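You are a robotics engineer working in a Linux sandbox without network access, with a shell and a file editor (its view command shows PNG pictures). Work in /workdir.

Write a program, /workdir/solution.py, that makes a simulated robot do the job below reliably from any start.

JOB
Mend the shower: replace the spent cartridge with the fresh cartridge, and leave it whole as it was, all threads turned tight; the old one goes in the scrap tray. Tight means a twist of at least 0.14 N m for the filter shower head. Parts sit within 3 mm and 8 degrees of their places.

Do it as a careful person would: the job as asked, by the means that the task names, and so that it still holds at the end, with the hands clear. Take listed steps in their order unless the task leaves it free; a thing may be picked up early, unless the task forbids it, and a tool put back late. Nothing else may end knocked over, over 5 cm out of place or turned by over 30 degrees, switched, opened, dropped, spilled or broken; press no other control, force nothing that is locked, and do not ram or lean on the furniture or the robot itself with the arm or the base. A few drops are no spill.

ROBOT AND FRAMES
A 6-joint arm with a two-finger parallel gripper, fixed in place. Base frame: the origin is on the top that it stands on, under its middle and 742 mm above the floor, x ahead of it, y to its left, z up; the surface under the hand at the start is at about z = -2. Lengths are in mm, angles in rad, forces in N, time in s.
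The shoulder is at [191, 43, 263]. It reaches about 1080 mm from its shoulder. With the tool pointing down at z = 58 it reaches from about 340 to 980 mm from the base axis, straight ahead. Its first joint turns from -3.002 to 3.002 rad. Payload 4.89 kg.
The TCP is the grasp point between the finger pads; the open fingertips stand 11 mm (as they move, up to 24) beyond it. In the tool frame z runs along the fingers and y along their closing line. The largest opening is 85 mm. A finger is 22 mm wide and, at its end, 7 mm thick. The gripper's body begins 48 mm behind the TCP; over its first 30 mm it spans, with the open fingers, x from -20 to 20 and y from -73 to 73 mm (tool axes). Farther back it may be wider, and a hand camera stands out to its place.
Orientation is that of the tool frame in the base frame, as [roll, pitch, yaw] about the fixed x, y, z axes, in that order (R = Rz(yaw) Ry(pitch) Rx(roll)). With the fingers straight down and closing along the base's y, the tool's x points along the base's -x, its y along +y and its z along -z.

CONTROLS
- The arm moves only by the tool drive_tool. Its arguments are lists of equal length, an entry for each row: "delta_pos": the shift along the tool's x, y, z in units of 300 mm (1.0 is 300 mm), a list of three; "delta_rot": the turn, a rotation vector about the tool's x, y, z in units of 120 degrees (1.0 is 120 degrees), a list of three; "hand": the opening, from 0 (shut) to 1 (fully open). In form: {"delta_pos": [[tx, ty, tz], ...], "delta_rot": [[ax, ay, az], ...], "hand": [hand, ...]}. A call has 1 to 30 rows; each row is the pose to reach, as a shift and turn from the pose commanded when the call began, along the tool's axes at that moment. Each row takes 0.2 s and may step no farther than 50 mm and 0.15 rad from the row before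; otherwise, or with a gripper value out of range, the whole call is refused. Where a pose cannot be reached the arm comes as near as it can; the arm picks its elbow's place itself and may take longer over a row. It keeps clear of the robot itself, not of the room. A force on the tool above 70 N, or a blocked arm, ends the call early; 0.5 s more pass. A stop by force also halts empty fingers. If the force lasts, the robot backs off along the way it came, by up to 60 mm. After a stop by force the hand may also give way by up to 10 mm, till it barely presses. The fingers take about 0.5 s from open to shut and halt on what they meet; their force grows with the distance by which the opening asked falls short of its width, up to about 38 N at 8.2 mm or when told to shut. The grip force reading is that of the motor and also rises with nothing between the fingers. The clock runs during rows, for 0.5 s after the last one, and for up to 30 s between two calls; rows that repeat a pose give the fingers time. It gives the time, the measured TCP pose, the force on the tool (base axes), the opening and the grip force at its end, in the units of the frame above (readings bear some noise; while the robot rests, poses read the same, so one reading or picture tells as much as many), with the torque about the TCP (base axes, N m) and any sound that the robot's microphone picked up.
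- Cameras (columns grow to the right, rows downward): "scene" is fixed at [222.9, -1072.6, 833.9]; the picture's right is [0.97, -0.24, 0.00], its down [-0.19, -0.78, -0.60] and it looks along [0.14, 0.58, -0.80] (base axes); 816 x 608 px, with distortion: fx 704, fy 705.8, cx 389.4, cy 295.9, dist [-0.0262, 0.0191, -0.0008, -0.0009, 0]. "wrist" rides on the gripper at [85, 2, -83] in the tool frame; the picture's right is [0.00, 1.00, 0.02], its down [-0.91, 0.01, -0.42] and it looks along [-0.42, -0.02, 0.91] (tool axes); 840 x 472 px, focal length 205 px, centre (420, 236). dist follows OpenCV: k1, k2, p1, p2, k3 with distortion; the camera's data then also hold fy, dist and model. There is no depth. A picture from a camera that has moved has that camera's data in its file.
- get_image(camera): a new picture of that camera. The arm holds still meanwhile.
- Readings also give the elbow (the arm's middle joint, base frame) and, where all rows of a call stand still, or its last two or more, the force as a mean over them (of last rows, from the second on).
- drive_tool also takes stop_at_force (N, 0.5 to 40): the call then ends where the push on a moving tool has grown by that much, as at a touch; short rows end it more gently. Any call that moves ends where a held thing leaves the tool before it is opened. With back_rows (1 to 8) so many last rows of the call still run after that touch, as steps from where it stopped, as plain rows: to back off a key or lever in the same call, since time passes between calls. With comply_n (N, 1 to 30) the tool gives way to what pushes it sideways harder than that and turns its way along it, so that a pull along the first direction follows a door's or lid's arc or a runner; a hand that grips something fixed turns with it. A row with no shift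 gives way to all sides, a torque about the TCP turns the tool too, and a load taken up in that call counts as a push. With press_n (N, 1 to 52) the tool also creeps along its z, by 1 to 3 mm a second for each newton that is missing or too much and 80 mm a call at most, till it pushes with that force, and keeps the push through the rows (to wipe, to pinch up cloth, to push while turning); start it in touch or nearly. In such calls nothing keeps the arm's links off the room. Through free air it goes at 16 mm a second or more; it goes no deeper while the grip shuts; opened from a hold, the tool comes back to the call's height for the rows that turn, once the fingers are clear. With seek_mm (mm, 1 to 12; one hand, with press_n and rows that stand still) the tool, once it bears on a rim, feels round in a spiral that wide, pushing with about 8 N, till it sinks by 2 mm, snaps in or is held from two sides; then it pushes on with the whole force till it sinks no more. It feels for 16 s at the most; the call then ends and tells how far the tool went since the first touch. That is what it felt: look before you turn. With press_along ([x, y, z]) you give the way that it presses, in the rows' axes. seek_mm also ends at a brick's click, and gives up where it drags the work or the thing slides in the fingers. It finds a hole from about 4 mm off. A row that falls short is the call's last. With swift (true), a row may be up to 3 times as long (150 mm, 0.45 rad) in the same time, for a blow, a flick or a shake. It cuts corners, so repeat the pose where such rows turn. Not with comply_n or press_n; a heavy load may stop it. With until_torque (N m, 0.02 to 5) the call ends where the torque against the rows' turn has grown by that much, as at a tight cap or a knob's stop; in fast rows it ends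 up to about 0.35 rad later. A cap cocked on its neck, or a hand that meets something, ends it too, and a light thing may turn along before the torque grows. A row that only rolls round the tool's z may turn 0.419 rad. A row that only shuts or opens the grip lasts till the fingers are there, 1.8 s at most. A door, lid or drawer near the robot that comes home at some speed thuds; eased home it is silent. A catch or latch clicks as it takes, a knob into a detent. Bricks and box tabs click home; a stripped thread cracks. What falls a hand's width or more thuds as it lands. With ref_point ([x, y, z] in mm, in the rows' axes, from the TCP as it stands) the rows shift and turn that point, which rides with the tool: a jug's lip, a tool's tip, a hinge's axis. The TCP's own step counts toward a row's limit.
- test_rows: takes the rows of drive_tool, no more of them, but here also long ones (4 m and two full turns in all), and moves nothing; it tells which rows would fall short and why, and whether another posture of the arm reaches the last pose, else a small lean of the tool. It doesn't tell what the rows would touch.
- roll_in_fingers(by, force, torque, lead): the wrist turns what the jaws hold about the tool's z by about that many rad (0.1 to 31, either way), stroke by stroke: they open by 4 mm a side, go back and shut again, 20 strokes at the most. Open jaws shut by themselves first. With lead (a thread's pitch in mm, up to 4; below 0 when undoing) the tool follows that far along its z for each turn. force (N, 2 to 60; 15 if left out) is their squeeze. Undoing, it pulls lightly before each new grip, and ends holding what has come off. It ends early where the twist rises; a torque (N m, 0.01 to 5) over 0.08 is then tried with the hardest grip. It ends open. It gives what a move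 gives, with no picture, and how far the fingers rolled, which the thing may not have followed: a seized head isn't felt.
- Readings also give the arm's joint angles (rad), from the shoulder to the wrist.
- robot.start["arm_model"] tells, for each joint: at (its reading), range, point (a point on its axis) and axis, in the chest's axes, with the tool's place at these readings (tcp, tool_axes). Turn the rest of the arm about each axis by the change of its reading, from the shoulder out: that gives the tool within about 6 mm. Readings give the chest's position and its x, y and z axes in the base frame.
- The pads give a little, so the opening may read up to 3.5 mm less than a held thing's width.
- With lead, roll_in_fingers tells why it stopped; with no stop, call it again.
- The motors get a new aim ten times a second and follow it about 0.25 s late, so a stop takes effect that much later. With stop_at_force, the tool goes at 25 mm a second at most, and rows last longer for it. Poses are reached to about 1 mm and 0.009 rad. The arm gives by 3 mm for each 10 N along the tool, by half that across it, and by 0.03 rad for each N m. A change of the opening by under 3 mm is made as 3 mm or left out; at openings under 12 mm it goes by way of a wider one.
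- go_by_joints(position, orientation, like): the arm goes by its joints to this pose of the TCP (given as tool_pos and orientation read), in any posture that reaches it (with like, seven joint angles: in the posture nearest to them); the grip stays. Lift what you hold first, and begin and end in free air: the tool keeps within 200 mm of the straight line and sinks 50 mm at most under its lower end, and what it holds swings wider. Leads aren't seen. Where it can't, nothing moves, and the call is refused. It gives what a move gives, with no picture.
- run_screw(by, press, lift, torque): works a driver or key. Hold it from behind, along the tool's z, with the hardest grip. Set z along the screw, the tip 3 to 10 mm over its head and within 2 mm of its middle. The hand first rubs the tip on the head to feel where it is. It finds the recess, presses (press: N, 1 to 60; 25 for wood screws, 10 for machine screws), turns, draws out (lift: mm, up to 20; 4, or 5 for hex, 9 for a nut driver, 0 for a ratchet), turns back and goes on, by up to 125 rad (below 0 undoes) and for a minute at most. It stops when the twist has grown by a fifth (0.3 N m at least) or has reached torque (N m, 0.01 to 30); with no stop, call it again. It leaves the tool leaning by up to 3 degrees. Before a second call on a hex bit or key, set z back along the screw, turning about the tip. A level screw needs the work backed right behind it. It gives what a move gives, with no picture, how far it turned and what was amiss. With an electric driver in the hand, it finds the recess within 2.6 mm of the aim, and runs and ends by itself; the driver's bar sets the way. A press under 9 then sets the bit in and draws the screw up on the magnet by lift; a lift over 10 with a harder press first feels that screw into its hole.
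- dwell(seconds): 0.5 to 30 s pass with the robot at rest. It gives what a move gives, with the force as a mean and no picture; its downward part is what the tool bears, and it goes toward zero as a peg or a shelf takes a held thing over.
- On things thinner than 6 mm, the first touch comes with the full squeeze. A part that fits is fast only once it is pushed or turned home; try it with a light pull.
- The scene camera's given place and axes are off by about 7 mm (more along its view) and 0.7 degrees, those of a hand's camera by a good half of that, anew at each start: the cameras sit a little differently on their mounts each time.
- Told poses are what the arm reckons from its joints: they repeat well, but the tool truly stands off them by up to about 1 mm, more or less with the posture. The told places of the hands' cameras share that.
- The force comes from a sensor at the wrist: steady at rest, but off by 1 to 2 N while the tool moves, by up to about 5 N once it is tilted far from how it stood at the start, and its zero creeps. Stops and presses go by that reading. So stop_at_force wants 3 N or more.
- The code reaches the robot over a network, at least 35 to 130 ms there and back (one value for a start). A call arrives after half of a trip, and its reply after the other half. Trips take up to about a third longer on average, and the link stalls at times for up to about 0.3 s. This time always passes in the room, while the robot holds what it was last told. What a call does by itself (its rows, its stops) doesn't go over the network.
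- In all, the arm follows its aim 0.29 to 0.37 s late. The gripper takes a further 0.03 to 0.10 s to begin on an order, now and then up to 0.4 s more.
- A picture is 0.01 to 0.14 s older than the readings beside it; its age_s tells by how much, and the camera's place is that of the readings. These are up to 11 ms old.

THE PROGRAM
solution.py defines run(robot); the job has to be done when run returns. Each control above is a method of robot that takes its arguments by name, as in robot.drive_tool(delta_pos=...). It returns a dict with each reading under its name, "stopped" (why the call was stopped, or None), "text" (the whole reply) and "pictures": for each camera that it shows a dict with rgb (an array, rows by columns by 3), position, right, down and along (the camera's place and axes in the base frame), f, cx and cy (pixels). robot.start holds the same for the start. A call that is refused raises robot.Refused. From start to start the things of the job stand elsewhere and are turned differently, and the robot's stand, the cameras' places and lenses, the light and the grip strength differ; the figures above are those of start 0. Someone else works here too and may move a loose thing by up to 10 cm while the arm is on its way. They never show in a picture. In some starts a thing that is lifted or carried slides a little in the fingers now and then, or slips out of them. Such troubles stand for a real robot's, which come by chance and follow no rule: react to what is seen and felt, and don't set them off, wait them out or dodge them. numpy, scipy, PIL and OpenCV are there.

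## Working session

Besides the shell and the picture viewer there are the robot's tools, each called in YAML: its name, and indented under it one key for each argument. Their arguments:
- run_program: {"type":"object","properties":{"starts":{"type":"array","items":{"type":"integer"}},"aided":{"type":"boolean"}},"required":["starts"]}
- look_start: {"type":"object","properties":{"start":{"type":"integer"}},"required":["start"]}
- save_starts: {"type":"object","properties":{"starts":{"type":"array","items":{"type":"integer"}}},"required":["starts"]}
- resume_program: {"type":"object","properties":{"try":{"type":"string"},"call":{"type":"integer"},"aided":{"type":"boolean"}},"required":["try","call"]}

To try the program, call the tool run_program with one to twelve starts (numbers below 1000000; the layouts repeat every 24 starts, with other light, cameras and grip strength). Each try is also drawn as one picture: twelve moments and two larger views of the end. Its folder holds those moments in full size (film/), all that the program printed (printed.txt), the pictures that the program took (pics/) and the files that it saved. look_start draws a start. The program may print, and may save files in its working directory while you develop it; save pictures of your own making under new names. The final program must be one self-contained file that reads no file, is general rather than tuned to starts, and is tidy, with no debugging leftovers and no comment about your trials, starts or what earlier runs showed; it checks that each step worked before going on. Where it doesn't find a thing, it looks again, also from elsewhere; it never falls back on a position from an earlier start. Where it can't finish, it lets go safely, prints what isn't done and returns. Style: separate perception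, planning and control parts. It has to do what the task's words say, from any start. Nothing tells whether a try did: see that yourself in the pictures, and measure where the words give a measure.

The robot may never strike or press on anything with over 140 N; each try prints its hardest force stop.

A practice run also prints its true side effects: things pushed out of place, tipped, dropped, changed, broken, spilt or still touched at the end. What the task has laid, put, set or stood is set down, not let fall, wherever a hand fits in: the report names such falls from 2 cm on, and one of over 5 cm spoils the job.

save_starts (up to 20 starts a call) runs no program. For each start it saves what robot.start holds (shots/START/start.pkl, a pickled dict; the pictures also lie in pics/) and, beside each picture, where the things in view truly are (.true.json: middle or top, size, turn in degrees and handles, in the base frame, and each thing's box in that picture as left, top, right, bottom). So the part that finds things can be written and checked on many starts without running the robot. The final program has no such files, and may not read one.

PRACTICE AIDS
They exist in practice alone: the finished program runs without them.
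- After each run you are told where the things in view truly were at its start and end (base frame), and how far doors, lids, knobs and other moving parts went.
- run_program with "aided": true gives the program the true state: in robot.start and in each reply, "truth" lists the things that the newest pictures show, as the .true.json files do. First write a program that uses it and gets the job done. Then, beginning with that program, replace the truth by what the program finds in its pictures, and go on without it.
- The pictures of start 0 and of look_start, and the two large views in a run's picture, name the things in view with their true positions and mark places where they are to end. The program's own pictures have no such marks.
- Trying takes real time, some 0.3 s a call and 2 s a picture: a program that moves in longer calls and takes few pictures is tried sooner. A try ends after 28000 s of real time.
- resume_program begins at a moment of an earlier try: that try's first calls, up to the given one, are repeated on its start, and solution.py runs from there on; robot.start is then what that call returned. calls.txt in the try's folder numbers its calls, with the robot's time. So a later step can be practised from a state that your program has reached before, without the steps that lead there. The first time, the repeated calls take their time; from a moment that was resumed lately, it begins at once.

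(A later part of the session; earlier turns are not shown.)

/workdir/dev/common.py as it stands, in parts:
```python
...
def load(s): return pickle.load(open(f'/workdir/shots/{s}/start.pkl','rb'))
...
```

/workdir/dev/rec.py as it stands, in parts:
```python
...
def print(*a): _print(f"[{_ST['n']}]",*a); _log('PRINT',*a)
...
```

```bash
cd /workdir && cat src/55_plan.py
```

```text
@dataclass(frozen=True)
class Grip:
    """How a part is held: at which level on it, how far beyond the TCP, with which openings, from how many sides."""
    level: float
    depth: float
    width: float
    spare: float
    squeeze: float
    sides: int = 24

    def tool_on(self, part, scale, side, lean):
        return part @ Pose(scale * self.level * UP, pointing_down(side, lean)) @ upright(-self.depth * UP)


# The first grip of each part is the usual one; the others get at it where it lies awkwardly.
CARTRIDGE_GRIPS = [Grip(level, 16.0, 22.4, spare, 22.0) for level, spare in ((74, 20), (74, 9), (42, 9), (12, 9))]
GRIPS = {FRESH: CARTRIDGE_GRIPS, SPENT: CARTRIDGE_GRIPS,
         CAP: [Grip(6.5, 19.5, 23.5, 18.0, 3.0), Grip(6.5, 19.5, 23.5, 8.0, 3.0)],
         HEAD: [Grip(82.2, 5.0, 67.5, 20.0, 67.0, sides=2), Grip(28.0, 10.0, 36.8, 14.0, 36.0),
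                Grip(12.0, 12.0, 36.8, 10.0, 36.0)]}


@dataclass(frozen=True)
class Load:
    """A part in the fingers; hold is its pose in the tool frame."""
    shape: Shape
    grip: Grip
    hold: Pose

    @staticmethod
    def taken(shape, grip, part, tool):
        """The load that a part becomes when the fingers shut on it and centre it."""
        seen = tool.inverse() @ part
        contact = seen.apply(grip.level * UP)
        hold = seen.turned(turn_onto(seen.axis, unit(seen.axis * [1, 0, 1])), contact).shifted(-contact * [0, 1, 0])
        if shape.round:
            hold = Pose(hold.p, turn([0.0, np.arctan2(hold.axis[0], hold.axis[2]), 0.0]))
        return Load(shape, grip, hold)

    def tool_for(self, part):
        return part @ self.hold.inverse()

    def resting(self, place, scale, yaw, tilt):
        """The part's pose when set down with a level closing line; it is higher if the fingers touch first."""
        pose = self.shape.resting(place, scale, yaw, np.copysign(tilt, self.lean), np.pi / 2 - yaw_of(self.hold.R[1]))
        return pose.raised(max(0.0, place[2] + 1.5 - lowest_tip(self.tool_for(pose), self.grip.width * scale)))

    @property
    def lean(self):
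        """The tool's lean, as in pointing_down, when the part is upright."""
        return float(np.arctan2(-self.hold.axis[0], -self.hold.axis[2]))

    @property
    def fit_to_seat(self):
        return self.grip.level == GRIPS[self.shape][0].level and abs(self.lean) < 0.36


def lowest_tip(tool, opening):
    tips = [(x, y, finger_reach(opening)) for x in (-11, 11) for y in (-opening / 2 - 7, opening / 2 + 7)]
    return tool.apply(tips)[:, 2].min()


def hand_points(opening):
    """Points on the fingers, the gripper's body and its fittings, in the tool frame."""
    tip, inner = finger_reach(opening), opening / 2
    layers = [((-11, 0, 11), (inner, inner + 7), tip), ((-11, 11), (inner + 12,), tip - 18),
              ((-16, 16), (inner, inner + 26), tip - 38), ((-20, 20), (0, 25, 50, 52 + inner / 2), -48),
              ((-40, 0, 40), (0, 35), -78), ((-70, -50), (0, 22), -80), ((68, 85, 102), (0, 27), -70),
              ((115,), (0, 27), -95), ((-70, -45, 0, 45), (0, 45), -130)]
    return np.array([(x, side * y, z) for xs, ys, z in layers for x in xs for y in ys for side in (-1, 1)])


def fouls_hand(points, opening):
    """Whether any of these points in the tool frame lies in the way of the fingers or the gripper's body."""
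    x, y, z = np.abs(points[:, 0]), np.abs(points[:, 1]), points[:, 2]
    fingers = (x < 13) & (y > opening / 2 + 1) & (z < finger_reach(opening))
    return np.any(fingers | (z < np.where(x < 24, -44, -64)))


def sameness(tool, other):
    """How alike two gripping poses are: one half for the same closing line, the other for the same turn about it."""
    _, closing, pointing = np.sum(tool.R * other.R, axis=0)
    if apart(tool.apply(16 * UP), other.apply(16 * UP)) > 12 or abs(closing) < 0.98:
        return 0.0
    return 1.0 if min(closing, pointing) > 0.93 else 0.5


class Planner:
    """Chooses grips, places and ways that the arm reaches and that keep clear of the scene."""

    YAWS = np.radians(np.arange(0, 360, 15))

    def __init__(self, kinematics, scene):
        self.kinematics, self.scene, self.bench = kinematics, scene, scene.bench

    def open_for(self, grip):
        return min(FULL_OPENING, grip.width * self.scene.scale + grip.spare)

    def tops(self, points, margin, stray=0.0, without=None):
        """The height of what stands under each point, grown by margin; tall things may be off by stray.

        Behind the leaflet there may be the top that the robot stands on.
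        """
        scene, bench = self.scene, self.bench
        along, beyond, _ = bench.leaflet.inverse().apply(points).T
        to_handle = apart(points, scene.handle) - margin - stray
        plate_depth, tray_depth = bench.plate.depth_of(points), bench.tray.depth_of(points)
        in_clamp = upright(scene.handle, bench.plate.yaw).inverse().apply(points)[:, :2]
        by_clamp = np.linalg.norm(np.maximum(np.abs(in_clamp) - CLAMP_SPAN + 8, 0), axis=1) < 8 + margin + stray
        by_leaflet = (np.abs(along) < LEAFLET_WIDTH / 2 + 10 + margin) & (beyond < 300)
        by_clutter = (bench.room(points) < margin + 3) & (np.maximum(plate_depth, tray_depth) < -margin - 9)
        things = [(by_clutter, CLUTTER_LEVEL),
                  (np.abs(tray_depth - 3) < 6 + margin, TRAY_RIM_LEVEL),
                  (plate_depth > -margin, PLATE_LEVEL - 1.5),
                  (by_clamp, CLAMP_LEVEL),
                  (to_handle < 19, MOUTH_LEVEL * scene.scale),
                  (beyond > 100 - margin, CLUTTER_LEVEL - bench.level),
                  (by_leaflet & (beyond > 15 - margin), np.minimum(2 * (beyond + margin - 15), LEAFLET_HEIGHT))]
        tops = bench.ground(points)[:, 2]
        for covered, level in things:
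            tops = np.where(covered, np.maximum(tops, bench.level + level + margin), tops)
        for shape, pose in scene.parts.items():
            if shape is not without:
                skin = scene.skin(shape, pose)
                near = cdist(points[:, :2], skin[:, :2]) < 5 + max(margin, 0.0) + stray
                tops = np.maximum(tops, np.where(near, skin[:, 2] + margin, -np.inf).max(axis=1))
        return tops

    def _points(self, tool, joints, opening, load=None):
        points = [tool.apply(hand_points(opening)), self.kinematics.underside(joints)]
        return np.vstack(points + ([self.scene.skin(load.shape, tool @ load.hold)] if load else []))

    def safe_height(self, tool, opening, load=None):
        """The TCP's lowest height over this place at which all is well clear, should things have been moved."""
        points = self._points(tool, self.kinematics.solve(tool)[0], opening, load)
        tops = np.maximum(self.tops(points, 20.0, NUDGE_REACH), self.bench.level + CLUTTER_LEVEL + 10)
        return tool.p[2] + (tops - points[:, 2]).max()

    def route(self, start, goal, opening, load):
        """The corners of a way up, across and down."""
        z = max(start.p[2], goal.p[2])
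        for _ in range(2):
            corners = [pose.raised(z - pose.p[2]) for pose in (start, goal)]
            way = corners[:1] + self.kinematics.path(*corners, 25.0)
            z = max(z, *(self.safe_height(pose, opening, load) for pose in way))
        return [pose.raised(z - pose.p[2]) for pose in (start, goal)] + [goal]

    def _best(self, options, wrist, without=None, clearance=1.0):
        """Of (cost, tool pose, grip, result), the result whose pose is in reach, clear and least crowded; or None."""
        best, least = None, np.inf
        for cost, tool, grip, result in sorted(options, key=lambda option: option[0]):
            if cost >= least:
                break
            joints, reached = self.kinematics.solve(tool)
            points = self._points(tool, joints, self.open_for(grip))
            if not reached or np.any(points[:, 2] < self.tops(points, clearance, without=without)):
                continue
            cost += abs(joints[-1] - wrist) + 300 * np.maximum(np.abs(joints[[2, 4]]) - EASY_BENDS, 0).sum()
            cost += sum(weight * np.sum(points[:, 2] < self.tops(points, margin, without=without))
                        for margin, weight in ((1.0, 20), (6.0, 1), (15.0, 1), (30.0, 1)))
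            if cost < least and self.kinematics.reaches(tool.raised(self.bench.level + CARRY_LEVEL - tool.p[2])):
                best, least = result, cost
        return best

    def allows(self, tool, grip):
        return bool(self._best([(0.0, tool, grip, True)], 0.0))

    def viewpoints(self, shape, part, wrist):
        """Two poses over a part from which the camera sees it from different sides."""
        middle = middle_of(shape, part).p
        high = at_height(middle, self.bench.level + CARRY_LEVEL + 10)
        easy = self.kinematics.easy_yaw(high)
        high = self.kinematics.within_reach(Pose(high, pointing_down(easy))).p
        place = at_height(high, self.scene.skin(shape, part)[:, 2].max() + 40)
        rolls = np.arange(-2.7, 2.8, 0.45)
        poses = [Pose(place, pointing_down(easy - roll)) for roll in rolls]
        lifts = np.maximum([self.safe_height(pose, FULL_OPENING) - place[2] for pose in poses], 0)
        sights = [np.linspace(middle, pose.apply(CAMERA_PLACE), 12)[2:] for pose in poses]
        hidden = [np.sum(sight[:, 2] < self.tops(sight, 6.0, without=shape)) for sight in sights]
        costs = lifts / 20 + 3 * np.array(hidden) + 0.5 * np.abs(rolls - wrist)
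        i = int(np.argmin(costs[:-3] + costs[3:]))
        pair = sorted((i, i + 3), key=lambda j: abs(rolls[j] - wrist))
        return [poses[j].raised(lifts[i:i + 4].max()) for j in pair]

    def lookouts(self, near):
        """Places from over which the camera covers the mat and the table before it, the nearest first."""
        mat, frontward = self.bench.mat, -self.bench.leaflet.R[:, 1]
        places = [mat.centre + along * heading(mat.yaw) + across * frontward
                  for across in (0, 240) for along in (-360, -120, 120, 360)]
        return [near] + sorted(places, key=lambda place: apart(place, near))

    def grip(self, shape, wrist, misfit, failed):
        """The grip and the tool's pose to take a part, unlike the poses that failed; or None.

        misfit(load) tells how badly a hold suits what comes next. Where the margins round the low
        things leave no room, a tight way is taken and left to the sense of touch.
        """
        scene, part = self.scene, self.scene.parts[shape]
        skin = scene.skin(shape, part)
        floor = scene.over_handle(MOUTH_LEVEL + 2).p[2] if scene.on_handle(part) else -np.inf
        floor = max(floor, skin[:, 2].min(), self.bench.ground(middle_of(shape, part).p)[2]) + 2
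        options = []
        for (rank, grip), lean in product(enumerate(GRIPS[shape]), np.radians(9.25) * np.arange(-19, 20)):
            for side in np.linspace(0, 2 * np.pi, grip.sides, endpoint=False):
                tool = grip.tool_on(part, scene.scale, side, lean)
                tilt, slope = np.pi - tool.tilt, abs(tool.R[2, 1])
                short = max(0.0, floor - min(lowest_tip(tool, width) for width in (grip.width, self.open_for(grip))))
                if (tilt < 1.03 and slope < 0.55 and short < 3 + grip.width / 5
                        and not fouls_hand(tool.inverse().apply(skin), self.open_for(grip))):
                    tool = tool.raised(short)
                    cost = misfit(Load.taken(shape, grip, part, tool)) + 60 * rank + 10 * tilt + 100 * slope
                    cost += 300 * sum(sameness(tool, pose) for pose in failed)
                    options.append((cost, tool, grip, (grip, tool)))
        return self._best(options, wrist, shape) or self._best(options, wrist, shape, clearance=-6.0)

    def in_the_way(self, shape):
        """The loose part that stands nearest to this one, if it may keep the hand off; or None."""
        scene = self.scene
        gaps = {other: cdist(scene.skin(other, pose)[:, :2], scene.skin(shape, scene.parts[shape])[:, :2]).min()
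                for other, pose in scene.parts.items()
                if other not in (shape, SPENT) and not scene.on_handle(pose)}
        return min((other for other in gaps if gaps[other] < 0.7 * other.height + 5), key=gaps.get, default=None)

    def parking(self, load, wrist, shunned):
        """A pose for the load on bare mat with room all round: upright, or lying if the hold allows no more."""
        scene, bench = self.scene, self.bench
        spots = bench.ground(bench.grid[::4, ::4].reshape(-1, 3))
        spots = spots[(bench.mat.depth_of(spots) > 35) & (bench.room(spots) > 35)]
        spots = spots[np.abs(apart(spots, self.kinematics.base) - 615) < 275]
        others = [scene.handle, bench.tray.centre] + [middle_of(*item).p for item in scene.parts.items()] + shunned
        radius = apart(spots, self.kinematics.base)
        to_others = cdist(spots[:, :2], np.array(others)[:, :2]).min(axis=1)
        merit = (2 * np.minimum(bench.room(spots), 60) + np.minimum(to_others, 140)
                 + 0.5 * np.minimum(bench.mat.depth_of(spots), 80) - 0.15 * apart(spots, scene.handle)
                 + 0.5 * np.minimum(-bench.leaflet.inverse().apply(spots)[:, 1], 130)
                 - 0.5 * np.abs(radius - np.clip(radius, 420, 810)))
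        ways = [(0.0, True), (np.pi / 2, True), (np.pi / 2, False)]
        if load.shape is CAP:
            ways = ways[:1] + [(0.45, True)] + ways[1:] + [(np.pi, False)]
        for (tilt, choosy), i in product(ways, np.argsort(-merit)[:240:5]):
            if abs(abs(load.lean) - tilt) < 1.2:
                poses = [load.resting(spots[i], scene.scale, yaw, tilt) for yaw in self.YAWS]
                pose = self._best([(self._awkwardness(load.shape, pose), load.tool_for(pose), load.grip, pose)
                                   for pose in poses if not choosy or self._can_stand_up(load.shape, pose)], wrist)
                if pose is not None:
                    return pose
        raise Trouble(f"there is no room to put the {load.shape.name} down")

    def _can_stand_up(self, shape, pose):
        """Whether a part stands, or lies so that the hand can lean toward its top to stand it up."""
        grip = GRIPS[shape][0]
        tool = Pose(pose.apply(grip.level * UP) + 4 * UP, pointing_down(yaw_of(-pose.axis), -0.93))
        return pose.tilt < 1.0 or self.allows(tool @ upright(-grip.depth * UP), grip)

    def _awkwardness(self, shape, pose):
        """A cost for standing the head so that it cannot be taken from both of its sides."""
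        if shape.round or pose.tilt > 1.0:
            return 0.0
        return 20.0 * abs(abs(wrap(pose.yaw - self.kinematics.easy_yaw(pose.p + 100 * UP), np.pi)) - 0.75)

    def unwieldiness(self, load, yaw):
        """A cost for a hold that leaves the wrist little room to screw the load on from this yaw."""
        if not load.fit_to_seat:
            return 100.0
        if load.shape.round:
            return 0.0
        joints, reached = self.kinematics.solve(load.tool_for(upright(self.scene.seat(load.shape).p, yaw)))
        return 20.0 * (joints[-1] > 1.5) if reached else 100.0

    def onto_handle(self, load, yaws, wrist):
        """The load's seated pose, at the one of these yaws that suits the hand best; or None."""
        seats = [upright(self.scene.seat(load.shape).p, yaw) for yaw in yaws]
        return self._best([(0.0, load.tool_for(seat), load.grip, seat) for seat in seats if load.fit_to_seat], wrist)

    def _in_tray(self, load, tilt, wrist):
        tray, scene = self.bench.tray, self.scene
        middle = self.bench.ground(tray.centre)
        options = []
        for inward, footward, yaw in product((0, 15, 30), (0, 10) if tilt else (0,), tray.yaw + self.YAWS):
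            pose = load.resting(middle - inward * self.kinematics.outward(middle), scene.scale, yaw, tilt)
            pose = pose.shifted(-footward * at_height(pose.axis, 0.0))
            gap = tray.depth_of(scene.skin(load.shape, pose)).min()
            if gap > 14:
                options.append((30.0 - min(gap, 30.0), load.tool_for(pose), load.grip, pose))
        return self._best(options, wrist)

    def into_tray(self, load, wrist):
        """A pose for the load in the tray: lying, with its gripped end just off the floor, else standing; or None."""
        return next(filter(None, (self._in_tray(load, tilt, wrist) for tilt in (*LAYING_TILTS, 0.0))), None)

    def laying_leans(self, shape):
        """The leans of those holds in which a part can be laid in the tray."""
        grip, leans = GRIPS[shape][0], np.radians([37, 46, -46, 55, -55, 83, -83])
        holds = [grip.tool_on(upright(np.zeros(3)), self.scene.scale, np.pi, lean).inverse() for lean in leans]
        return [lean for lean, hold in zip(leans, holds)
                if self._in_tray(Load(shape, grip, hold), LAYING_TILTS[0], 0.0)]
```

```bash
cd /workdir && python - <<'E'
import pickle, numpy as np, collections, re
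d=pickle.load(open('runs/043_start153/body.pkl','rb'))
print(len(d))
c=collections.Counter(re.sub(r'[-\d.]+','#',x[4])[:160] for x in d)
for k,v in c.most_common(8): print(v,repr(k))
E
cat dev/dry.py | head -60
```

```text
400
374 'every row is in reach'
12 'would fall short: row # (row #: joint # at its end (# is at the shoulder); short by # mm and # rad; another posture of the arm reaches the last pose)'
10 'would fall short: row #, # (row #: joint # at its end (# is at the shoulder); short by # mm and # rad; another posture of the arm reaches the last pose)'
1 "would fall short: row # (row #: the arm would meet the robot's body; short by # mm and # rad; another posture of the arm reaches the last pose)"
1 "would fall short: row #, # (row #: the arm would meet the robot's body; short by # mm and # rad; no clear posture reaches the last pose from here; it does with "
1 'would fall short: row #, #, # (row #: joint # at its end (# is at the shoulder); short by # mm and # rad; another posture of the arm reaches the last pose)'
1 "would fall short: row # (row #: the arm would meet the robot's body; short by # mm and # rad; no clear posture reaches the last pose from here; it does with the"
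from common import *; from sol import *
import os,time
np.set_printoptions(precision=0)
def dry(run,lying):
    P=cached(run); s=P.scene; k=P.kinematics; o=[]; w=0; b=s.bench; yaw0=s.parts[HEAD].yaw
    def take(sh,m):
        c=P.grip(sh,0,m,[])
        if not c: raise Trouble("nogrip")
        g,t=c; return Load.taken(sh,g,s.parts.pop(sh),t)
    def bring(sh):
        r=''
        for i in range(6):
            Y=P.YAWS if sh.round else [yaw0]
            l=take(sh,lambda l:200*abs(l.lean)+P.unwieldiness(l,Y[0])); r+=f'{np.degrees(l.lean):.0f}'+'*'*GRIPS[sh].index(l.grip)
            if P.onto_handle(l,Y,0): return r
            p=P.parking(l,0,[]); r+=f'>{np.degrees(p.tilt):.0f} '
            s.parts[sh]=sh.resting(b.ground(middle_of(sh,p).p),s.scale,yaw_of(p.axis),min(sh.rests,key=lambda t:abs(t-p.tilt))) if sh.round else p
        return r+'LOOP'
    try:
        for sh in (HEAD,CAP):
            l=take(sh,lambda l:100*abs(l.lean))
            if sh is HEAD: s.parts.update({CAP:s.seat(CAP),SPENT:s.seat(SPENT)})
            s.parts[sh]=P.parking(l,w,[]); o.append(f'{np.degrees(l.lean):.0f}')
        A=P.laying_leans(SPENT) or [0]; l=take(SPENT,lambda l:200*np.abs(np.subtract(A,l.lean)).min()); p=P.into_tray(l,w); o.append(np.degrees(A)); o.append(f'spent {np.degrees(l.lean):.0f} tilt {np.degrees(p.tilt):.0f} gap {b.tray.depth_of(s.skin(SPENT,p)).min():.0f} z {s.skin(SPENT,p)[:,2].min()-b.level:.0f}')
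        if lying:
            o=[]; rng=np.random.default_rng(int(run.split('start')[1])); keep=dict(s.parts)
            for sh,t in ((FRESH,90),(HEAD,96),(HEAD,-96),(CAP,180)):
                G=b.grid[(b.room(b.grid)>sh.height/2+12)&(b.mat.depth_of(b.grid)>20)]; q=G[rng.integers(len(G))]
                s.parts={sh:sh.resting(q,s.scale,rng.uniform(0,6.3),np.radians(t))}
                try: o.append(bring(sh))
                except Trouble as e: o.append(f'FAIL {str(e)[:15]} r{apart(q,k.base):.0f} L{b.leaflet.inverse().apply(q)[1]:.0f}')
        else:
            for sh in (FRESH,CAP,HEAD): o.append(bring(sh)); s.parts[sh]=s.seat(sh)
    except Trouble as t: o.append(str(t))
    print(run[9:],*o,sep=' | ',flush=True)
for f in sorted(os.listdir('cache')):
    if f[9:-4] in sys.argv[2:] or len(sys.argv)<3: dry(f[:-4],sys.argv[1]=='1')
```

```bash
cd /workdir && python - <<'E'
import pickle, numpy as np
np.set_printoptions(precision=2,suppress=True)
d=pickle.load(open('runs/043_start153/body.pkl','rb'))
J=np.array([x[2] for x in d]); print(J.min(0),J.max(0))
for x in d:
    if 'body' in x[4]: print(x[0].round(),x[1][:,2],x[2],x[3],x[4][:200])
ok=[x for x in d if x[4].startswith('every')]
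ok.sort(key=lambda x:-x[2][2])
for x in ok[:14]: print('ok',x[0].round(),x[1][:,2],x[2])
E
```

```text
[-1.8  -0.87  1.46  1.    0.59 -2.94] [0.28 1.16 2.75 4.59 2.56 2.94]
[ 382. -128.  171.] [-0.36 -0.75 -0.55] [-0.2   0.23  2.38  2.26  2.51 -2.19] 8 would fall short: row 8 (row 8: the arm would meet the robot's body; short by 6.0 mm and 2.007 rad; another posture of the arm reaches the last pose)
[478.  78.  51.] [ 0.73  0.21 -0.65] [-0.47  1.16  2.72  4.59  1.03 -0.09] 9 would fall short: row 8, 9 (row 8: the arm would meet the robot's body; short by 36.0 mm and 0.122 rad; no clear posture reaches the last pose from here; it does with the tool turned by [-0.122, 0.227
[354.   2. 279.] [ 0.53  0.6  -0.59] [-1.38 -0.73  2.54  1.11  0.88 -1.59] 5 would fall short: row 5 (row 5: the arm would meet the robot's body; short by 31.0 mm and 0.14 rad; no clear posture reaches the last pose from here; it does with the tool turned by [-0.175, 0.192, 0.
ok [335. -50.  73.] [-0.06 -0.31 -0.95] [-0.39  0.19  2.75  3.    1.88 -0.85]
ok [ 239. -260.   70.] [-0.02 -0.14 -0.99] [-1.37  0.19  2.75  3.08  1.62 -0.39]
ok [ 366. -184.  261.] [ 0.21 -0.78 -0.59] [-0.54 -0.06  2.75  3.46  2.16  0.72]
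ok [491. -53. 128.] [ 0.68  0.29 -0.67] [-0.91  0.39  2.74  3.41  0.77  1.6 ]
ok [ 311. -328.   97.] [ 0.61 -0.21 -0.76] [-1.69  0.39  2.74  3.32  0.88 -1.24]
ok [ 160. -323.  103.] [-0.16 -0.28 -0.95] [-1.55  0.15  2.74  3.17  1.74 -1.35]
ok [448.  95.  64.] [ 0.4   0.24 -0.89] [-0.35  0.49  2.74  3.54  1.2   1.97]
ok [ 262. -283.  130.] [ 0.32 -0.13 -0.94] [-1.61 -0.11  2.73  2.75  1.24 -1.11]
ok [ 315. -106.   58.] [-0.13 -0.1  -0.99] [-0.75  0.18  2.73  2.88  1.73  2.32]
ok [ 372. -138.   57.] [ 0.25  0.11 -0.96] [-1.04  0.26  2.73  3.01  1.29  0.1 ]
ok [417. 103. 216.] [ 0.46  0.22 -0.86] [-0.36 -0.4   2.72  2.7   1.19 -0.71]
ok [455. 111.  95.] [ 0.46  0.1  -0.88] [-0.17  0.39  2.72  3.57  1.39 -1.39]
ok [ 269. -215.  149.] [-0.19 -0.37 -0.91] [-0.95 -0.11  2.72  2.81  1.95 -1.54]
ok [ 328. -137.  112.] [ 0.02 -0.09 -1.  ] [-0.9  -0.09  2.72  2.71  1.61  1.29]
```

```bash
cd /workdir/dev && (timeout 550 python dry.py 0 > /tmp/dry0.txt 2>&1 & timeout 550 python dry.py 1 > /tmp/dry1.txt 2>&1; wait); cat /tmp/dry0.txt /tmp/dry1.txt
```

```text
1 | -0 | -0 | [ 37.  46. -46.  55. -55.  83. -83.] | spent 37 tilt 82 gap 25 z 4 | -9 | -0 | -0
10 | -0 | -0 | [ 37.  46. -46.  55. -55.  83. -83.] | spent 37 tilt 82 gap 31 z 4 | -9 | -0 | -0
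11 | -0 | -0 | [ 46.  55. -55.  83. -83.] | spent 46 tilt 82 gap 23 z 4 | 9 | -0 | -0
13 | -0 | -0 | [ 37.  46. -46.  55. -55.  83. -83.] | spent 37 tilt 82 gap 26 z 4 | -0 | -0 | -0
2 | -0 | -0 | [ 46. -46.  55. -55.  83. -83.] | spent -46 tilt 82 gap 26 z 4 | -0 | -0 | -0
3 | -0 | -0 | [ 37.  46. -46.  55. -55.  83. -83.] | spent 37 tilt 82 gap 29 z 4 | -0 | -0 | -0
4 | -0 | -0 | [ 37.  46. -46.  55. -55.  83. -83.] | spent 37 tilt 82 gap 25 z 4 | -0 | -0 | -0
5 | -0 | -0 | [ 37.  46. -46.  55. -55.  83. -83.] | spent 37 tilt 82 gap 26 z 4 | -0 | -0 | -0
6 | -0 | -0 | [ 37.  46. -46.  55. -55.  83. -83.] | spent 37 tilt 82 gap 27 z 4 | -9 | -0 | -0
7 | -0 | -0 | [ 37.  46. -46.  55. -55.  83. -83.] | spent 37 tilt 82 gap 22 z 4 | -0 | -0 | -0
8 | -0 | -0 | [ 37.  46. -46.  55. -55.  83. -83.] | spent 37 tilt 82 gap 28 z 4 | -0 | -0 | -0
9 | -0 | -0 | [ 37.  46. -46.  55. -55.  83. -83.] | spent 37 tilt 82 gap 18 z 4 | -0 | -0 | -0
12 | -0 | -0 | [ 37.  46. -46.  55. -55.  83. -83.] | spent 37 tilt 82 gap 35 z 4 | -0 | -0 | -0
17 | -0 | -0 | [ 46. -46.  55. -55.  83. -83.] | spent -46 tilt 82 gap 26 z 4 | -0 | -0 | -0
18 | -0 | -0 | [ 55. -55.] | spent -56 tilt 82 gap 31 z 4 | 9 | -0 | -0
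14 | -0 | -0 | [ 37.  46. -46.  55. -55.  83. -83.] | spent 37 tilt 82 gap 19 z 4 | -9 | -0 | -0
16 | -0 | -0 | [ 37.  46. -46.  55. -55.  83. -83.] | spent 37 tilt 82 gap 25 z 4 | -0 | -0 | -0
19 | -0 | -0 | [ 37.  46. -46.  55. -55.  83. -83.] | spent 37 tilt 82 gap 26 z 4 | -0 | -0 | -0
21 | -0 | -0 | [ 46. -46.  55. -55.  83. -83.] | spent -46 tilt 82 gap 26 z 4 | -0 | -0 | -0
22 | -0 | -0 | [ 37.  46. -46.  55. -55.  83. -83.] | spent 37 tilt 82 gap 35 z 4 | -0 | -0 | -0
23 | -0 | -0 | [ 37.  46. -46.  55. -55.  83. -83.] | spent 37 tilt 82 gap 32 z 4 | -0 | -0 | -0
35 | -0 | -0 | [ 46.  55. -55.  83. -83.] | spent 46 tilt 82 gap 23 z 4 | 9 | -0 | -0
44 | -0 | -0 | [ 37.  46. -46.  55. -55.  83. -83.] | spent 37 tilt 82 gap 30 z 4 | -9 | -0 | -0
27 | -0 | -0 | [ 37.  46. -46.  55. -55.  83. -83.] | spent 37 tilt 82 gap 30 z 4 | -0 | -0 | -0
28 | -0 | -0 | [ 37.  46. -46.  55. -55.  83. -83.] | spent 37 tilt 82 gap 24 z 4 | -0 | -0 | -0
29 | -0 | -0 | [ 37.  46. -46.  55. -55.  83. -83.] | spent 37 tilt 82 gap 28 z 4 | -129>90 37>0 -0 | -0 | -0
37 | -0 | -0 | [ 37.  46. -46.  55. -55.  83. -83.] | spent 37 tilt 82 gap 26 z 4 | -0 | -0 | -0
59 | -0 | -0 | [ 46. -46.  55. -55.  83. -83.] | spent -46 tilt 77 gap 26 z 5 | 9 | -0 | -0
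25 | -0 | -0 | [ 37.  46. -46.  55. -55.  83. -83.] | spent 37 tilt 82 gap 26 z 4 | -9 | -0 | -0
36 | -0 | -0 | [ 37.  46. -46.  55. -55.  83. -83.] | spent 37 tilt 82 gap 36 z 4 | -0 | -0 | -0
39 | -0 | -0 | [ 37.  46. -46.  55. -55.  83. -83.] | spent 37 tilt 82 gap 32 z 4 | -0 | -0 | -0
46 | -0 | -0 | [ 37.  46. -46.  55. -55.  83. -83.] | spent 37 tilt 82 gap 34 z 4 | -0 | -0 | -0
65 | -0 | -0 | [ 46. -46.  55. -55.  83. -83.] | spent -46 tilt 82 gap 25 z 4 | -0 | -0 | -0
67 | -0 | -0 | [ 37.  46. -46.  55. -55.  83. -83.] | spent 37 tilt 82 gap 27 z 4 | -0 | -0 | -0
69 | -0 | -0 | [ 46. -46.  55. -55.  83. -83.] | spent -46 tilt 82 gap 27 z 4 | -0 | -0 | -0
67 | -0 | -0 | [ 37.  46. -46.  55. -55.  83. -83.] | spent 37 tilt 82 gap 27 z 4 | -0 | -0 | -0
75 | -0 | -0 | [ 37.  46. -46.  55. -55.  83. -83.] | spent 37 tilt 82 gap 30 z 4 | -0 | -0 | -0
85 | -0 | -0 | [ 37.  46. -46.  55. -55.  83. -83.] | spent 37 tilt 82 gap 26 z 4 | -0 | -0 | -0
153 | -0 | -0 | [ 37.  46. -46.  55. -55.  83. -83.] | spent 37 tilt 82 gap 19 z 4 | -0 | -0 | -0
162 | -0 | -0 | [ 55. -55.] | spent -56 tilt 82 gap 31 z 4 | 9 | -0 | -0
1 | 55>0 -0 | 65>0 -0 | 37*>0 -0 | 130>90 37>0 -0
10 | -65>0 -0 | 46>0 -0 | 65>0 -0 | 130>90 55>26 -0
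11 | FAIL nogrip r1103 L-219 | FAIL nogrip r1144 L-258 | FAIL nogrip r1012 L-264 | FAIL nogrip r1035 L-135
13 | 65>0 -0 | 56>0 -0 | FAIL nogrip r1041 L-290 | FAIL nogrip r1001 L-252
2 | 56>0 -0 | 74*>90 46>0 -0 | FAIL nogrip r1014 L-281 | 139>90 46>0 -0
3 | -111>90 55>0 -0 | 102*>90 37>0 -0 | 37*>0 -0 | 130>90 37>0 -0
4 | 102>90 37>0 -0 | 46>0 -0 | -74*>90 46>0 -0 | 130>90 46>0 -0
5 | 56>0 -0 | 74*>90 37>0 -0 | 46*>0 -0 | 130>90 55>26 -0
6 | 56>0 -0 | 56*>90 37>0 -0 | 56*>90 37>0 -0 | 130>90 55>26 -0
7 | 37>0 -0 | 46*>0 -0 | 37>0 -0 | 130>90 55>26 -0
8 | 74>90 37>0 -0 | -56>0 -0 | -46*>0 -0 | 130>90 55>26 -0
9 | 37>0 -0 | 46*>0 -0 | 55*>90 46>0 -0 | 130>90 46>0 -0
12 | 65>0 -0 | -56>0 -0 | 46>0 -0 | 130>90 55>26 -0
17 | 74>90 37>0 -0 | -92>90 37>0 -0 | 56*>90 56*>90 56*>90 56*>90 56*>90 56*>90 LOOP | 139>90 37>0 -0
18 | -74>90 37>0 -0 | FAIL nogrip r1001 L-265 | FAIL nogrip r1004 L-268 | 130>90 74>26 -0
14 | 37>0 -0 | 37>0 -0 | 65>0 -0 | 130>90 55>26 -0
16 | 37>0 -0 | 65*>90 56>0 -0 | 65*>90 46>0 -0 | 130>90 37>0 -0
19 | 37>0 -0 | -65>0 -0 | 56>0 -0 | 130>90 37>0 -0
21 | FAIL nogrip r1048 L-276 | -74*>90 37>0 -0 | FAIL nogrip r1059 L-277 | FAIL nogrip r1078 L-275
22 | -83>90 55>0 -0 | 74*>90 37>0 -0 | 74*>90 37>0 -0 | 130>90 55>26 -0
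23 | -111>90 37>0 -0 | 74*>90 55>0 -0 | 65*>90 55>0 -0 | 130>90 55>26 -0
35 | 83>90 56>0 -0 | FAIL nogrip r1069 L-274 | FAIL nogrip r1121 L-248 | 130>90 74>26 -0
44 | 37>0 -0 | 46>0 -0 | 65*>90 46>0 -0 | 130>90 37>0 -0
27 | 56>0 -0 | 65>0 -0 | 37*>0 -0 | 130>90 37>0 -0
28 | 56>0 -0 | 37*>0 -0 | 74*>90 46>0 -0 | 130>90 46>0 -0
29 | -102>90 55>0 -0 | 46>0 -0 | 65>0 -0 | 130>90 37>0 -0
37 | 46>0 -0 | 65>0 -0 | 46>0 -0 | FAIL nogrip r993 L-289
59 | 56>0 -0 | FAIL nogrip r1028 L-273 | 65*>90 56*>90 56*>90 56*>90 56*>90 56*>90 LOOP | 139>90 46>0 -0
25 | 74>90 37>0 -0 | -55>0 -0 | 83>90 46>0 -0 | 130>90 37>0 -0
36 | 56>0 -0 | 46>0 -0 | 65*>90 -65>0 -0 | 130>90 55>26 -0
39 | -74>90 56>0 -0 | 74>90 37>0 -0 | -65>0 -0 | 130>90 37>0 -0
46 | 83>90 37>0 -0 | -65>0 -0 | 56>0 -0 | 130>90 55>26 -0
65 | 83>90 37>0 -0 | -74>90 37>0 -0 | -92>90 37>0 -0 | 157>180 148>180 148>180 148>180 148>180 148>180 LOOP
```

run_program:
  starts: [6000,6001,6002,6003,6004,6005,6006,6007,6008,6009,6010,6011]

```text
start 6000: the program ran to its end; ended at 690 s after 373 calls; force stops 0; side effects: none; picture: runs/044_start6000/film.png
truly, at the start (base frame, mm): clamped shower handle middle [453.0, -541.0, 60.0], turned -90.0 degrees; fresh cartridge middle [377.0, -238.0, 49.0], turned 118.0 degrees; filter shower head middle [453.0, -541.0, 165.0], turned 108.0 degrees; scrap tray top [406.0, -730.0, 10.0], turned -121.0 degrees; blue pyjama top middle [263.0, 52.0, 32.0], its own corners (two of the hem, then the upper outer ends) [[313.0, -37.0, 1.0], [299.0, 54.0, 0.0], [321.0, 133.0, 2.0], [176.0, 1.0, -1.0]], the middle of its top edge [206.0, 138.0, 9.0], 23% lying open
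truly, at the end (base frame, mm): clamped shower handle middle [453.0, -542.0, 60.0], turned -90.0 degrees; filter shower head middle [453.0, -542.0, 164.0], turned -89.0 degrees; spent cartridge middle [409.0, -730.0, 21.0], turned -46.0 degrees; scrap tray top [406.0, -730.0, 10.0], turned -121.0 degrees; shower filter leaflet middle [665.0, -455.0, 131.0], turned -79.0 degrees; shower kit board middle [383.0, -488.0, 16.0], turned -81.0 degrees; scrap tray middle [406.0, -730.0, 21.0], turned -121.0 degrees
Trying again: the spent cartridge did not come along (stopped in row 7: the held thing left the tool; the commanded pose is now the measured one).
Trying again: the sieve cap is no longer where it was.
The shower is mended.

start 6001: the program ran to its end; ended at 706 s after 369 calls; force stops 0; side effects: none; picture: runs/044_start6001/film.png
truly, at the start (base frame, mm): clamped shower handle middle [286.0, -462.0, 55.0], turned -72.0 degrees; fresh cartridge middle [312.0, -246.0, 44.0], turned -10.0 degrees; filter shower head middle [286.0, -462.0, 164.0], turned 120.0 degrees; scrap tray top [206.0, -790.0, 3.0], turned 134.0 degrees; blue pyjama top middle [283.0, 17.0, 25.0], its own corners (two of the hem, then the upper outer ends) [[309.0, -82.0, -6.0], [318.0, 10.0, -7.0], [359.0, 81.0, -5.0], [186.0, -11.0, -8.0]], the middle of its top edge [248.0, 114.0, 2.0], 23% lying open
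truly, at the end (base frame, mm): clamped shower handle middle [286.0, -462.0, 55.0], turned -72.0 degrees; filter shower head middle [286.0, -462.0, 163.0], turned -73.0 degrees; spent cartridge middle [214.0, -797.0, 15.0], turned 43.0 degrees; scrap tray top [206.0, -790.0, 3.0], turned 134.0 degrees; shower kit board middle [270.0, -545.0, 10.0], turned -93.0 degrees; shower filter leaflet middle [549.0, -573.0, 124.0], turned -93.0 degrees
Trying again: the spent cartridge has shifted in the fingers.
The shower is mended.

start 6002: the program ran to its end; ended at 633 s after 321 calls; force stops 0; side effects: none; picture: runs/044_start6002/film.png
truly, at the start (base frame, mm): clamped shower handle middle [935.0, 80.0, -47.0], turned 75.0 degrees; fresh cartridge middle [940.0, -183.0, -58.0], turned 49.0 degrees; filter shower head middle [935.0, 80.0, 62.0], turned -64.0 degrees; scrap tray top [932.0, 320.0, -99.0], turned 139.0 degrees
truly, at the end (base frame, mm): clamped shower handle middle [935.0, 81.0, -47.0], turned 75.0 degrees; filter shower head middle [935.0, 81.0, 60.0], turned 72.0 degrees; spent cartridge middle [917.0, 318.0, -87.0], turned -146.0 degrees; scrap tray top [932.0, 320.0, -99.0], turned 139.0 degrees; shower kit board middle [928.0, 64.0, -92.0], turned 99.0 degrees; shower filter leaflet middle [653.0, 26.0, 22.0], turned 98.0 degrees; scrap tray middle [932.0, 320.0, -87.0], turned 139.0 degrees
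Trying again: the spent cartridge is no longer where it was.
Trying again: the spent cartridge is no longer where it was.
The shower is mended.

start 6003: the program ran to its end; ended at 589 s after 294 calls; force stops 0; side effects: none; picture: runs/044_start6003/film.png
truly, at the start (base frame, mm): clamped shower handle middle [204.0, -469.0, 56.0], turned -92.0 degrees; fresh cartridge middle [341.0, -284.0, 45.0], turned -90.0 degrees; filter shower head middle [204.0, -469.0, 164.0], turned 177.0 degrees; scrap tray top [234.0, -746.0, 5.0], turned -19.0 degrees; shower filter leaflet middle [576.0, -510.0, 126.0], turned -92.0 degrees; shower kit board middle [285.0, -514.0, 12.0], turned -90.0 degrees
truly, at the end (base frame, mm): clamped shower handle middle [204.0, -469.0, 56.0], turned -92.0 degrees; filter shower head middle [204.0, -469.0, 161.0], turned -92.0 degrees; spent cartridge middle [237.0, -740.0, 16.0], turned -95.0 degrees; scrap tray top [233.0, -746.0, 5.0], turned -19.0 degrees; shower kit board middle [285.0, -514.0, 12.0], turned -90.0 degrees; scrap tray middle [233.0, -746.0, 16.0], turned -19.0 degrees
The shower is mended.

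start 6004: the program ran to its end; ended at 916 s after 509 calls; force stops 0; side effects: none; picture: runs/044_start6004/film.png
truly, at the start (base frame, mm): clamped shower handle middle [266.0, -483.0, 60.0], turned -79.0 degrees; fresh cartridge middle [282.0, -321.0, 49.0], turned 8.0 degrees; filter shower head middle [266.0, -483.0, 164.0], turned 37.0 degrees; scrap tray top [211.0, -773.0, 9.0], turned -84.0 degrees; shower filter leaflet middle [547.0, -588.0, 130.0], turned -94.0 degrees; shower kit board middle [247.0, -560.0, 16.0], turned -90.0 degrees
truly, at the end (base frame, mm): clamped shower handle middle [266.0, -483.0, 60.0], turned -80.0 degrees; filter shower head middle [266.0, -483.0, 163.0], turned -80.0 degrees; spent cartridge middle [217.0, -753.0, 21.0], turned 110.0 degrees; scrap tray top [211.0, -773.0, 9.0], turned -84.0 degrees; shower kit board middle [247.0, -560.0, 16.0], turned -90.0 degrees; shower filter leaflet middle [547.0, -588.0, 130.0], turned -94.0 degrees
Trying again: the sieve cap is no longer where it was.
The shower is mended.

start 6005: the program ran to its end; ended at 602 s after 323 calls; force stops 0; side effects: none; picture: runs/044_start6005/film.png
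truly, at the start (base frame, mm): clamped shower handle middle [277.0, -503.0, 56.0], turned -85.0 degrees; fresh cartridge middle [371.0, -235.0, 45.0], turned 177.0 degrees; filter shower head middle [277.0, -503.0, 162.0], turned 44.0 degrees; scrap tray top [350.0, -728.0, 5.0], turned 8.0 degrees
truly, at the end (base frame, mm): clamped shower handle middle [278.0, -503.0, 56.0], turned -85.0 degrees; filter shower head middle [278.0, -503.0, 161.0], turned -84.0 degrees; spent cartridge middle [347.0, -725.0, 16.0], turned 113.0 degrees; scrap tray top [348.0, -727.0, 5.0], turned 8.0 degrees; shower kit board middle [345.0, -480.0, 12.0], turned -84.0 degrees; scrap tray middle [348.0, -727.0, 15.0], turned 8.0 degrees
The shower is mended.

start 6006: the program ran to its end; ended at 596 s after 310 calls; force stops 0; side effects: none; picture: runs/044_start6006/film.png
truly, at the start (base frame, mm): clamped shower handle middle [432.0, -98.0, 60.0], turned -44.0 degrees; fresh cartridge middle [394.0, 74.0, 48.0], turned 173.0 degrees; filter shower head middle [432.0, -98.0, 168.0], turned 101.0 degrees; scrap tray top [632.0, -347.0, 7.0], turned 113.0 degrees; shower kit board middle [518.0, -142.0, 14.0], turned -51.0 degrees
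truly, at the end (base frame, mm): clamped shower handle middle [432.0, -99.0, 60.0], turned -45.0 degrees; filter shower head middle [432.0, -99.0, 167.0], turned -45.0 degrees; spent cartridge middle [625.0, -338.0, 19.0], turned -157.0 degrees; scrap tray top [632.0, -347.0, 7.0], turned 113.0 degrees; shower kit board middle [518.0, -142.0, 14.0], turned -51.0 degrees; shower filter leaflet middle [726.0, 54.0, 128.0], turned -49.0 degrees
The shower is mended.

start 6007: the program ran to its end; ended at 722 s after 402 calls; force stops 0; side effects: none; picture: runs/044_start6007/film.png
truly, at the start (base frame, mm): clamped shower handle middle [405.0, -462.0, 57.0], turned -37.0 degrees; fresh cartridge middle [311.0, -289.0, 46.0], turned 30.0 degrees; filter shower head middle [405.0, -462.0, 166.0], turned -37.0 degrees; scrap tray top [393.0, -696.0, 4.0], turned -34.0 degrees; shower filter leaflet middle [679.0, -416.0, 125.0], turned -80.0 degrees
truly, at the end (base frame, mm): clamped shower handle middle [405.0, -463.0, 57.0], turned -37.0 degrees; filter shower head middle [405.0, -463.0, 166.0], turned -41.0 degrees; spent cartridge middle [402.0, -692.0, 16.0], turned 87.0 degrees; scrap tray top [393.0, -696.0, 4.0], turned -34.0 degrees; shower kit board middle [386.0, -440.0, 11.0], turned -78.0 degrees; shower filter leaflet middle [679.0, -416.0, 125.0], turned -80.0 degrees; scrap tray middle [393.0, -696.0, 15.0], turned -34.0 degrees
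The shower is mended.

start 6008: the program ran to its end; ended at 596 s after 305 calls; force stops 0; side effects: none; picture: runs/044_start6008/film.png
truly, at the start (base frame, mm): clamped shower handle middle [326.0, -525.0, 58.0], turned -74.0 degrees; fresh cartridge middle [356.0, -287.0, 47.0], turned -158.0 degrees; filter shower head middle [326.0, -525.0, 163.0], turned 141.0 degrees; scrap tray top [342.0, -769.0, 7.0], turned 59.0 degrees
truly, at the end (base frame, mm): clamped shower handle middle [326.0, -524.0, 58.0], turned -74.0 degrees; filter shower head middle [326.0, -524.0, 161.0], turned -78.0 degrees; spent cartridge middle [350.0, -764.0, 19.0], turned 120.0 degrees; scrap tray top [342.0, -769.0, 7.0], turned 59.0 degrees; shower kit board middle [348.0, -538.0, 14.0], turned -87.0 degrees; shower filter leaflet middle [632.0, -503.0, 128.0], turned -85.0 degrees; scrap tray middle [342.0, -769.0, 19.0], turned 59.0 degrees
The shower is mended.

start 6009: the program ran to its end; ended at 801 s after 404 calls; force stops 0; side effects: none; picture: runs/044_start6009/film.png
truly, at the start (base frame, mm): clamped shower handle middle [391.0, -453.0, 57.0], turned -61.0 degrees; fresh cartridge middle [352.0, -235.0, 46.0], turned 168.0 degrees; filter shower head middle [391.0, -453.0, 164.0], turned -61.0 degrees; scrap tray top [404.0, -713.0, 4.0], turned -172.0 degrees
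truly, at the end (base frame, mm): clamped shower handle middle [391.0, -453.0, 57.0], turned -60.0 degrees; filter shower head middle [391.0, -453.0, 164.0], turned -62.0 degrees; spent cartridge middle [404.0, -714.0, 16.0], turned 97.0 degrees; scrap tray top [404.0, -713.0, 4.0], turned -172.0 degrees; shower kit board middle [381.0, -476.0, 11.0], turned -80.0 degrees; shower filter leaflet middle [663.0, -447.0, 125.0], turned -79.0 degrees; scrap tray middle [404.0, -713.0, 15.0], turned -172.0 degrees
The shower is mended.

start 6010: the program ran to its end; ended at 768 s after 429 calls; force stops 0; side effects: none; picture: runs/044_start6010/film.png
truly, at the start (base frame, mm): clamped shower handle middle [373.0, -446.0, 57.0], turned -76.0 degrees; fresh cartridge middle [361.0, -134.0, 46.0], turned -44.0 degrees; filter shower head middle [373.0, -446.0, 166.0], turned -76.0 degrees; scrap tray top [392.0, -644.0, 4.0], turned -145.0 degrees
truly, at the end (base frame, mm): clamped shower handle middle [373.0, -446.0, 57.0], turned -77.0 degrees; filter shower head middle [373.0, -446.0, 166.0], turned -74.0 degrees; spent cartridge middle [385.0, -629.0, 16.0], turned 140.0 degrees; scrap tray top [393.0, -644.0, 4.0], turned -145.0 degrees; shower kit board middle [361.0, -389.0, 11.0], turned -79.0 degrees; scrap tray middle [393.0, -644.0, 14.0], turned -145.0 degrees; shower filter leaflet middle [652.0, -337.0, 125.0], turned -79.0 degrees
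Trying again: the spent cartridge did not come along (stopped in row 8: the held thing left the tool; the commanded pose is now the measured one).
The shower is mended.

start 6011: the program ran to its end; ended at 618 s after 329 calls; force stops 0; side effects: none; picture: runs/044_start6011/film.png
truly, at the start (base frame, mm): clamped shower handle middle [891.0, -186.0, -51.0], turned 104.0 degrees; fresh cartridge middle [912.0, -406.0, -61.0], turned -157.0 degrees; filter shower head middle [891.0, -186.0, 53.0], turned 98.0 degrees; scrap tray top [971.0, 72.0, -100.0], turned 159.0 degrees; brown hand towel middle [327.0, -72.0, 1.0], its own corners [[472.0, 174.0, 2.0], [155.0, 151.0, 2.0], [186.0, -309.0, 2.0], [503.0, -287.0, 2.0]], 100% lying open; shower filter leaflet middle [674.0, -110.0, 21.0], turned 94.0 degrees
truly, at the end (base frame, mm): clamped shower handle middle [892.0, -186.0, -51.0], turned 103.0 degrees; filter shower head middle [892.0, -186.0, 50.0], turned 104.0 degrees; spent cartridge middle [958.0, 79.0, -89.0], turned -5.0 degrees; scrap tray top [971.0, 72.0, -100.0], turned 159.0 degrees; shower filter leaflet middle [674.0, -110.0, 21.0], turned 94.0 degrees; shower kit board middle [955.0, -145.0, -94.0], turned 93.0 degrees; scrap tray middle [971.0, 72.0, -90.0], turned 159.0 degrees
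The shower is mended.
```

```bash
cd /workdir && cp solution.py dev/solution_044.py && rm -rf dev/src_v6 && cp -r src dev/src_v6; ls runs/044_start6000; ls runs/044_start6000/pics | wc -l; grep -n -i "left the tool" -B8 -A8 runs/044_start6000/calls.txt | cut -c1-220
```

```text
calls.txt
film
film.png
pics
printed.txt
solution.py
142
```

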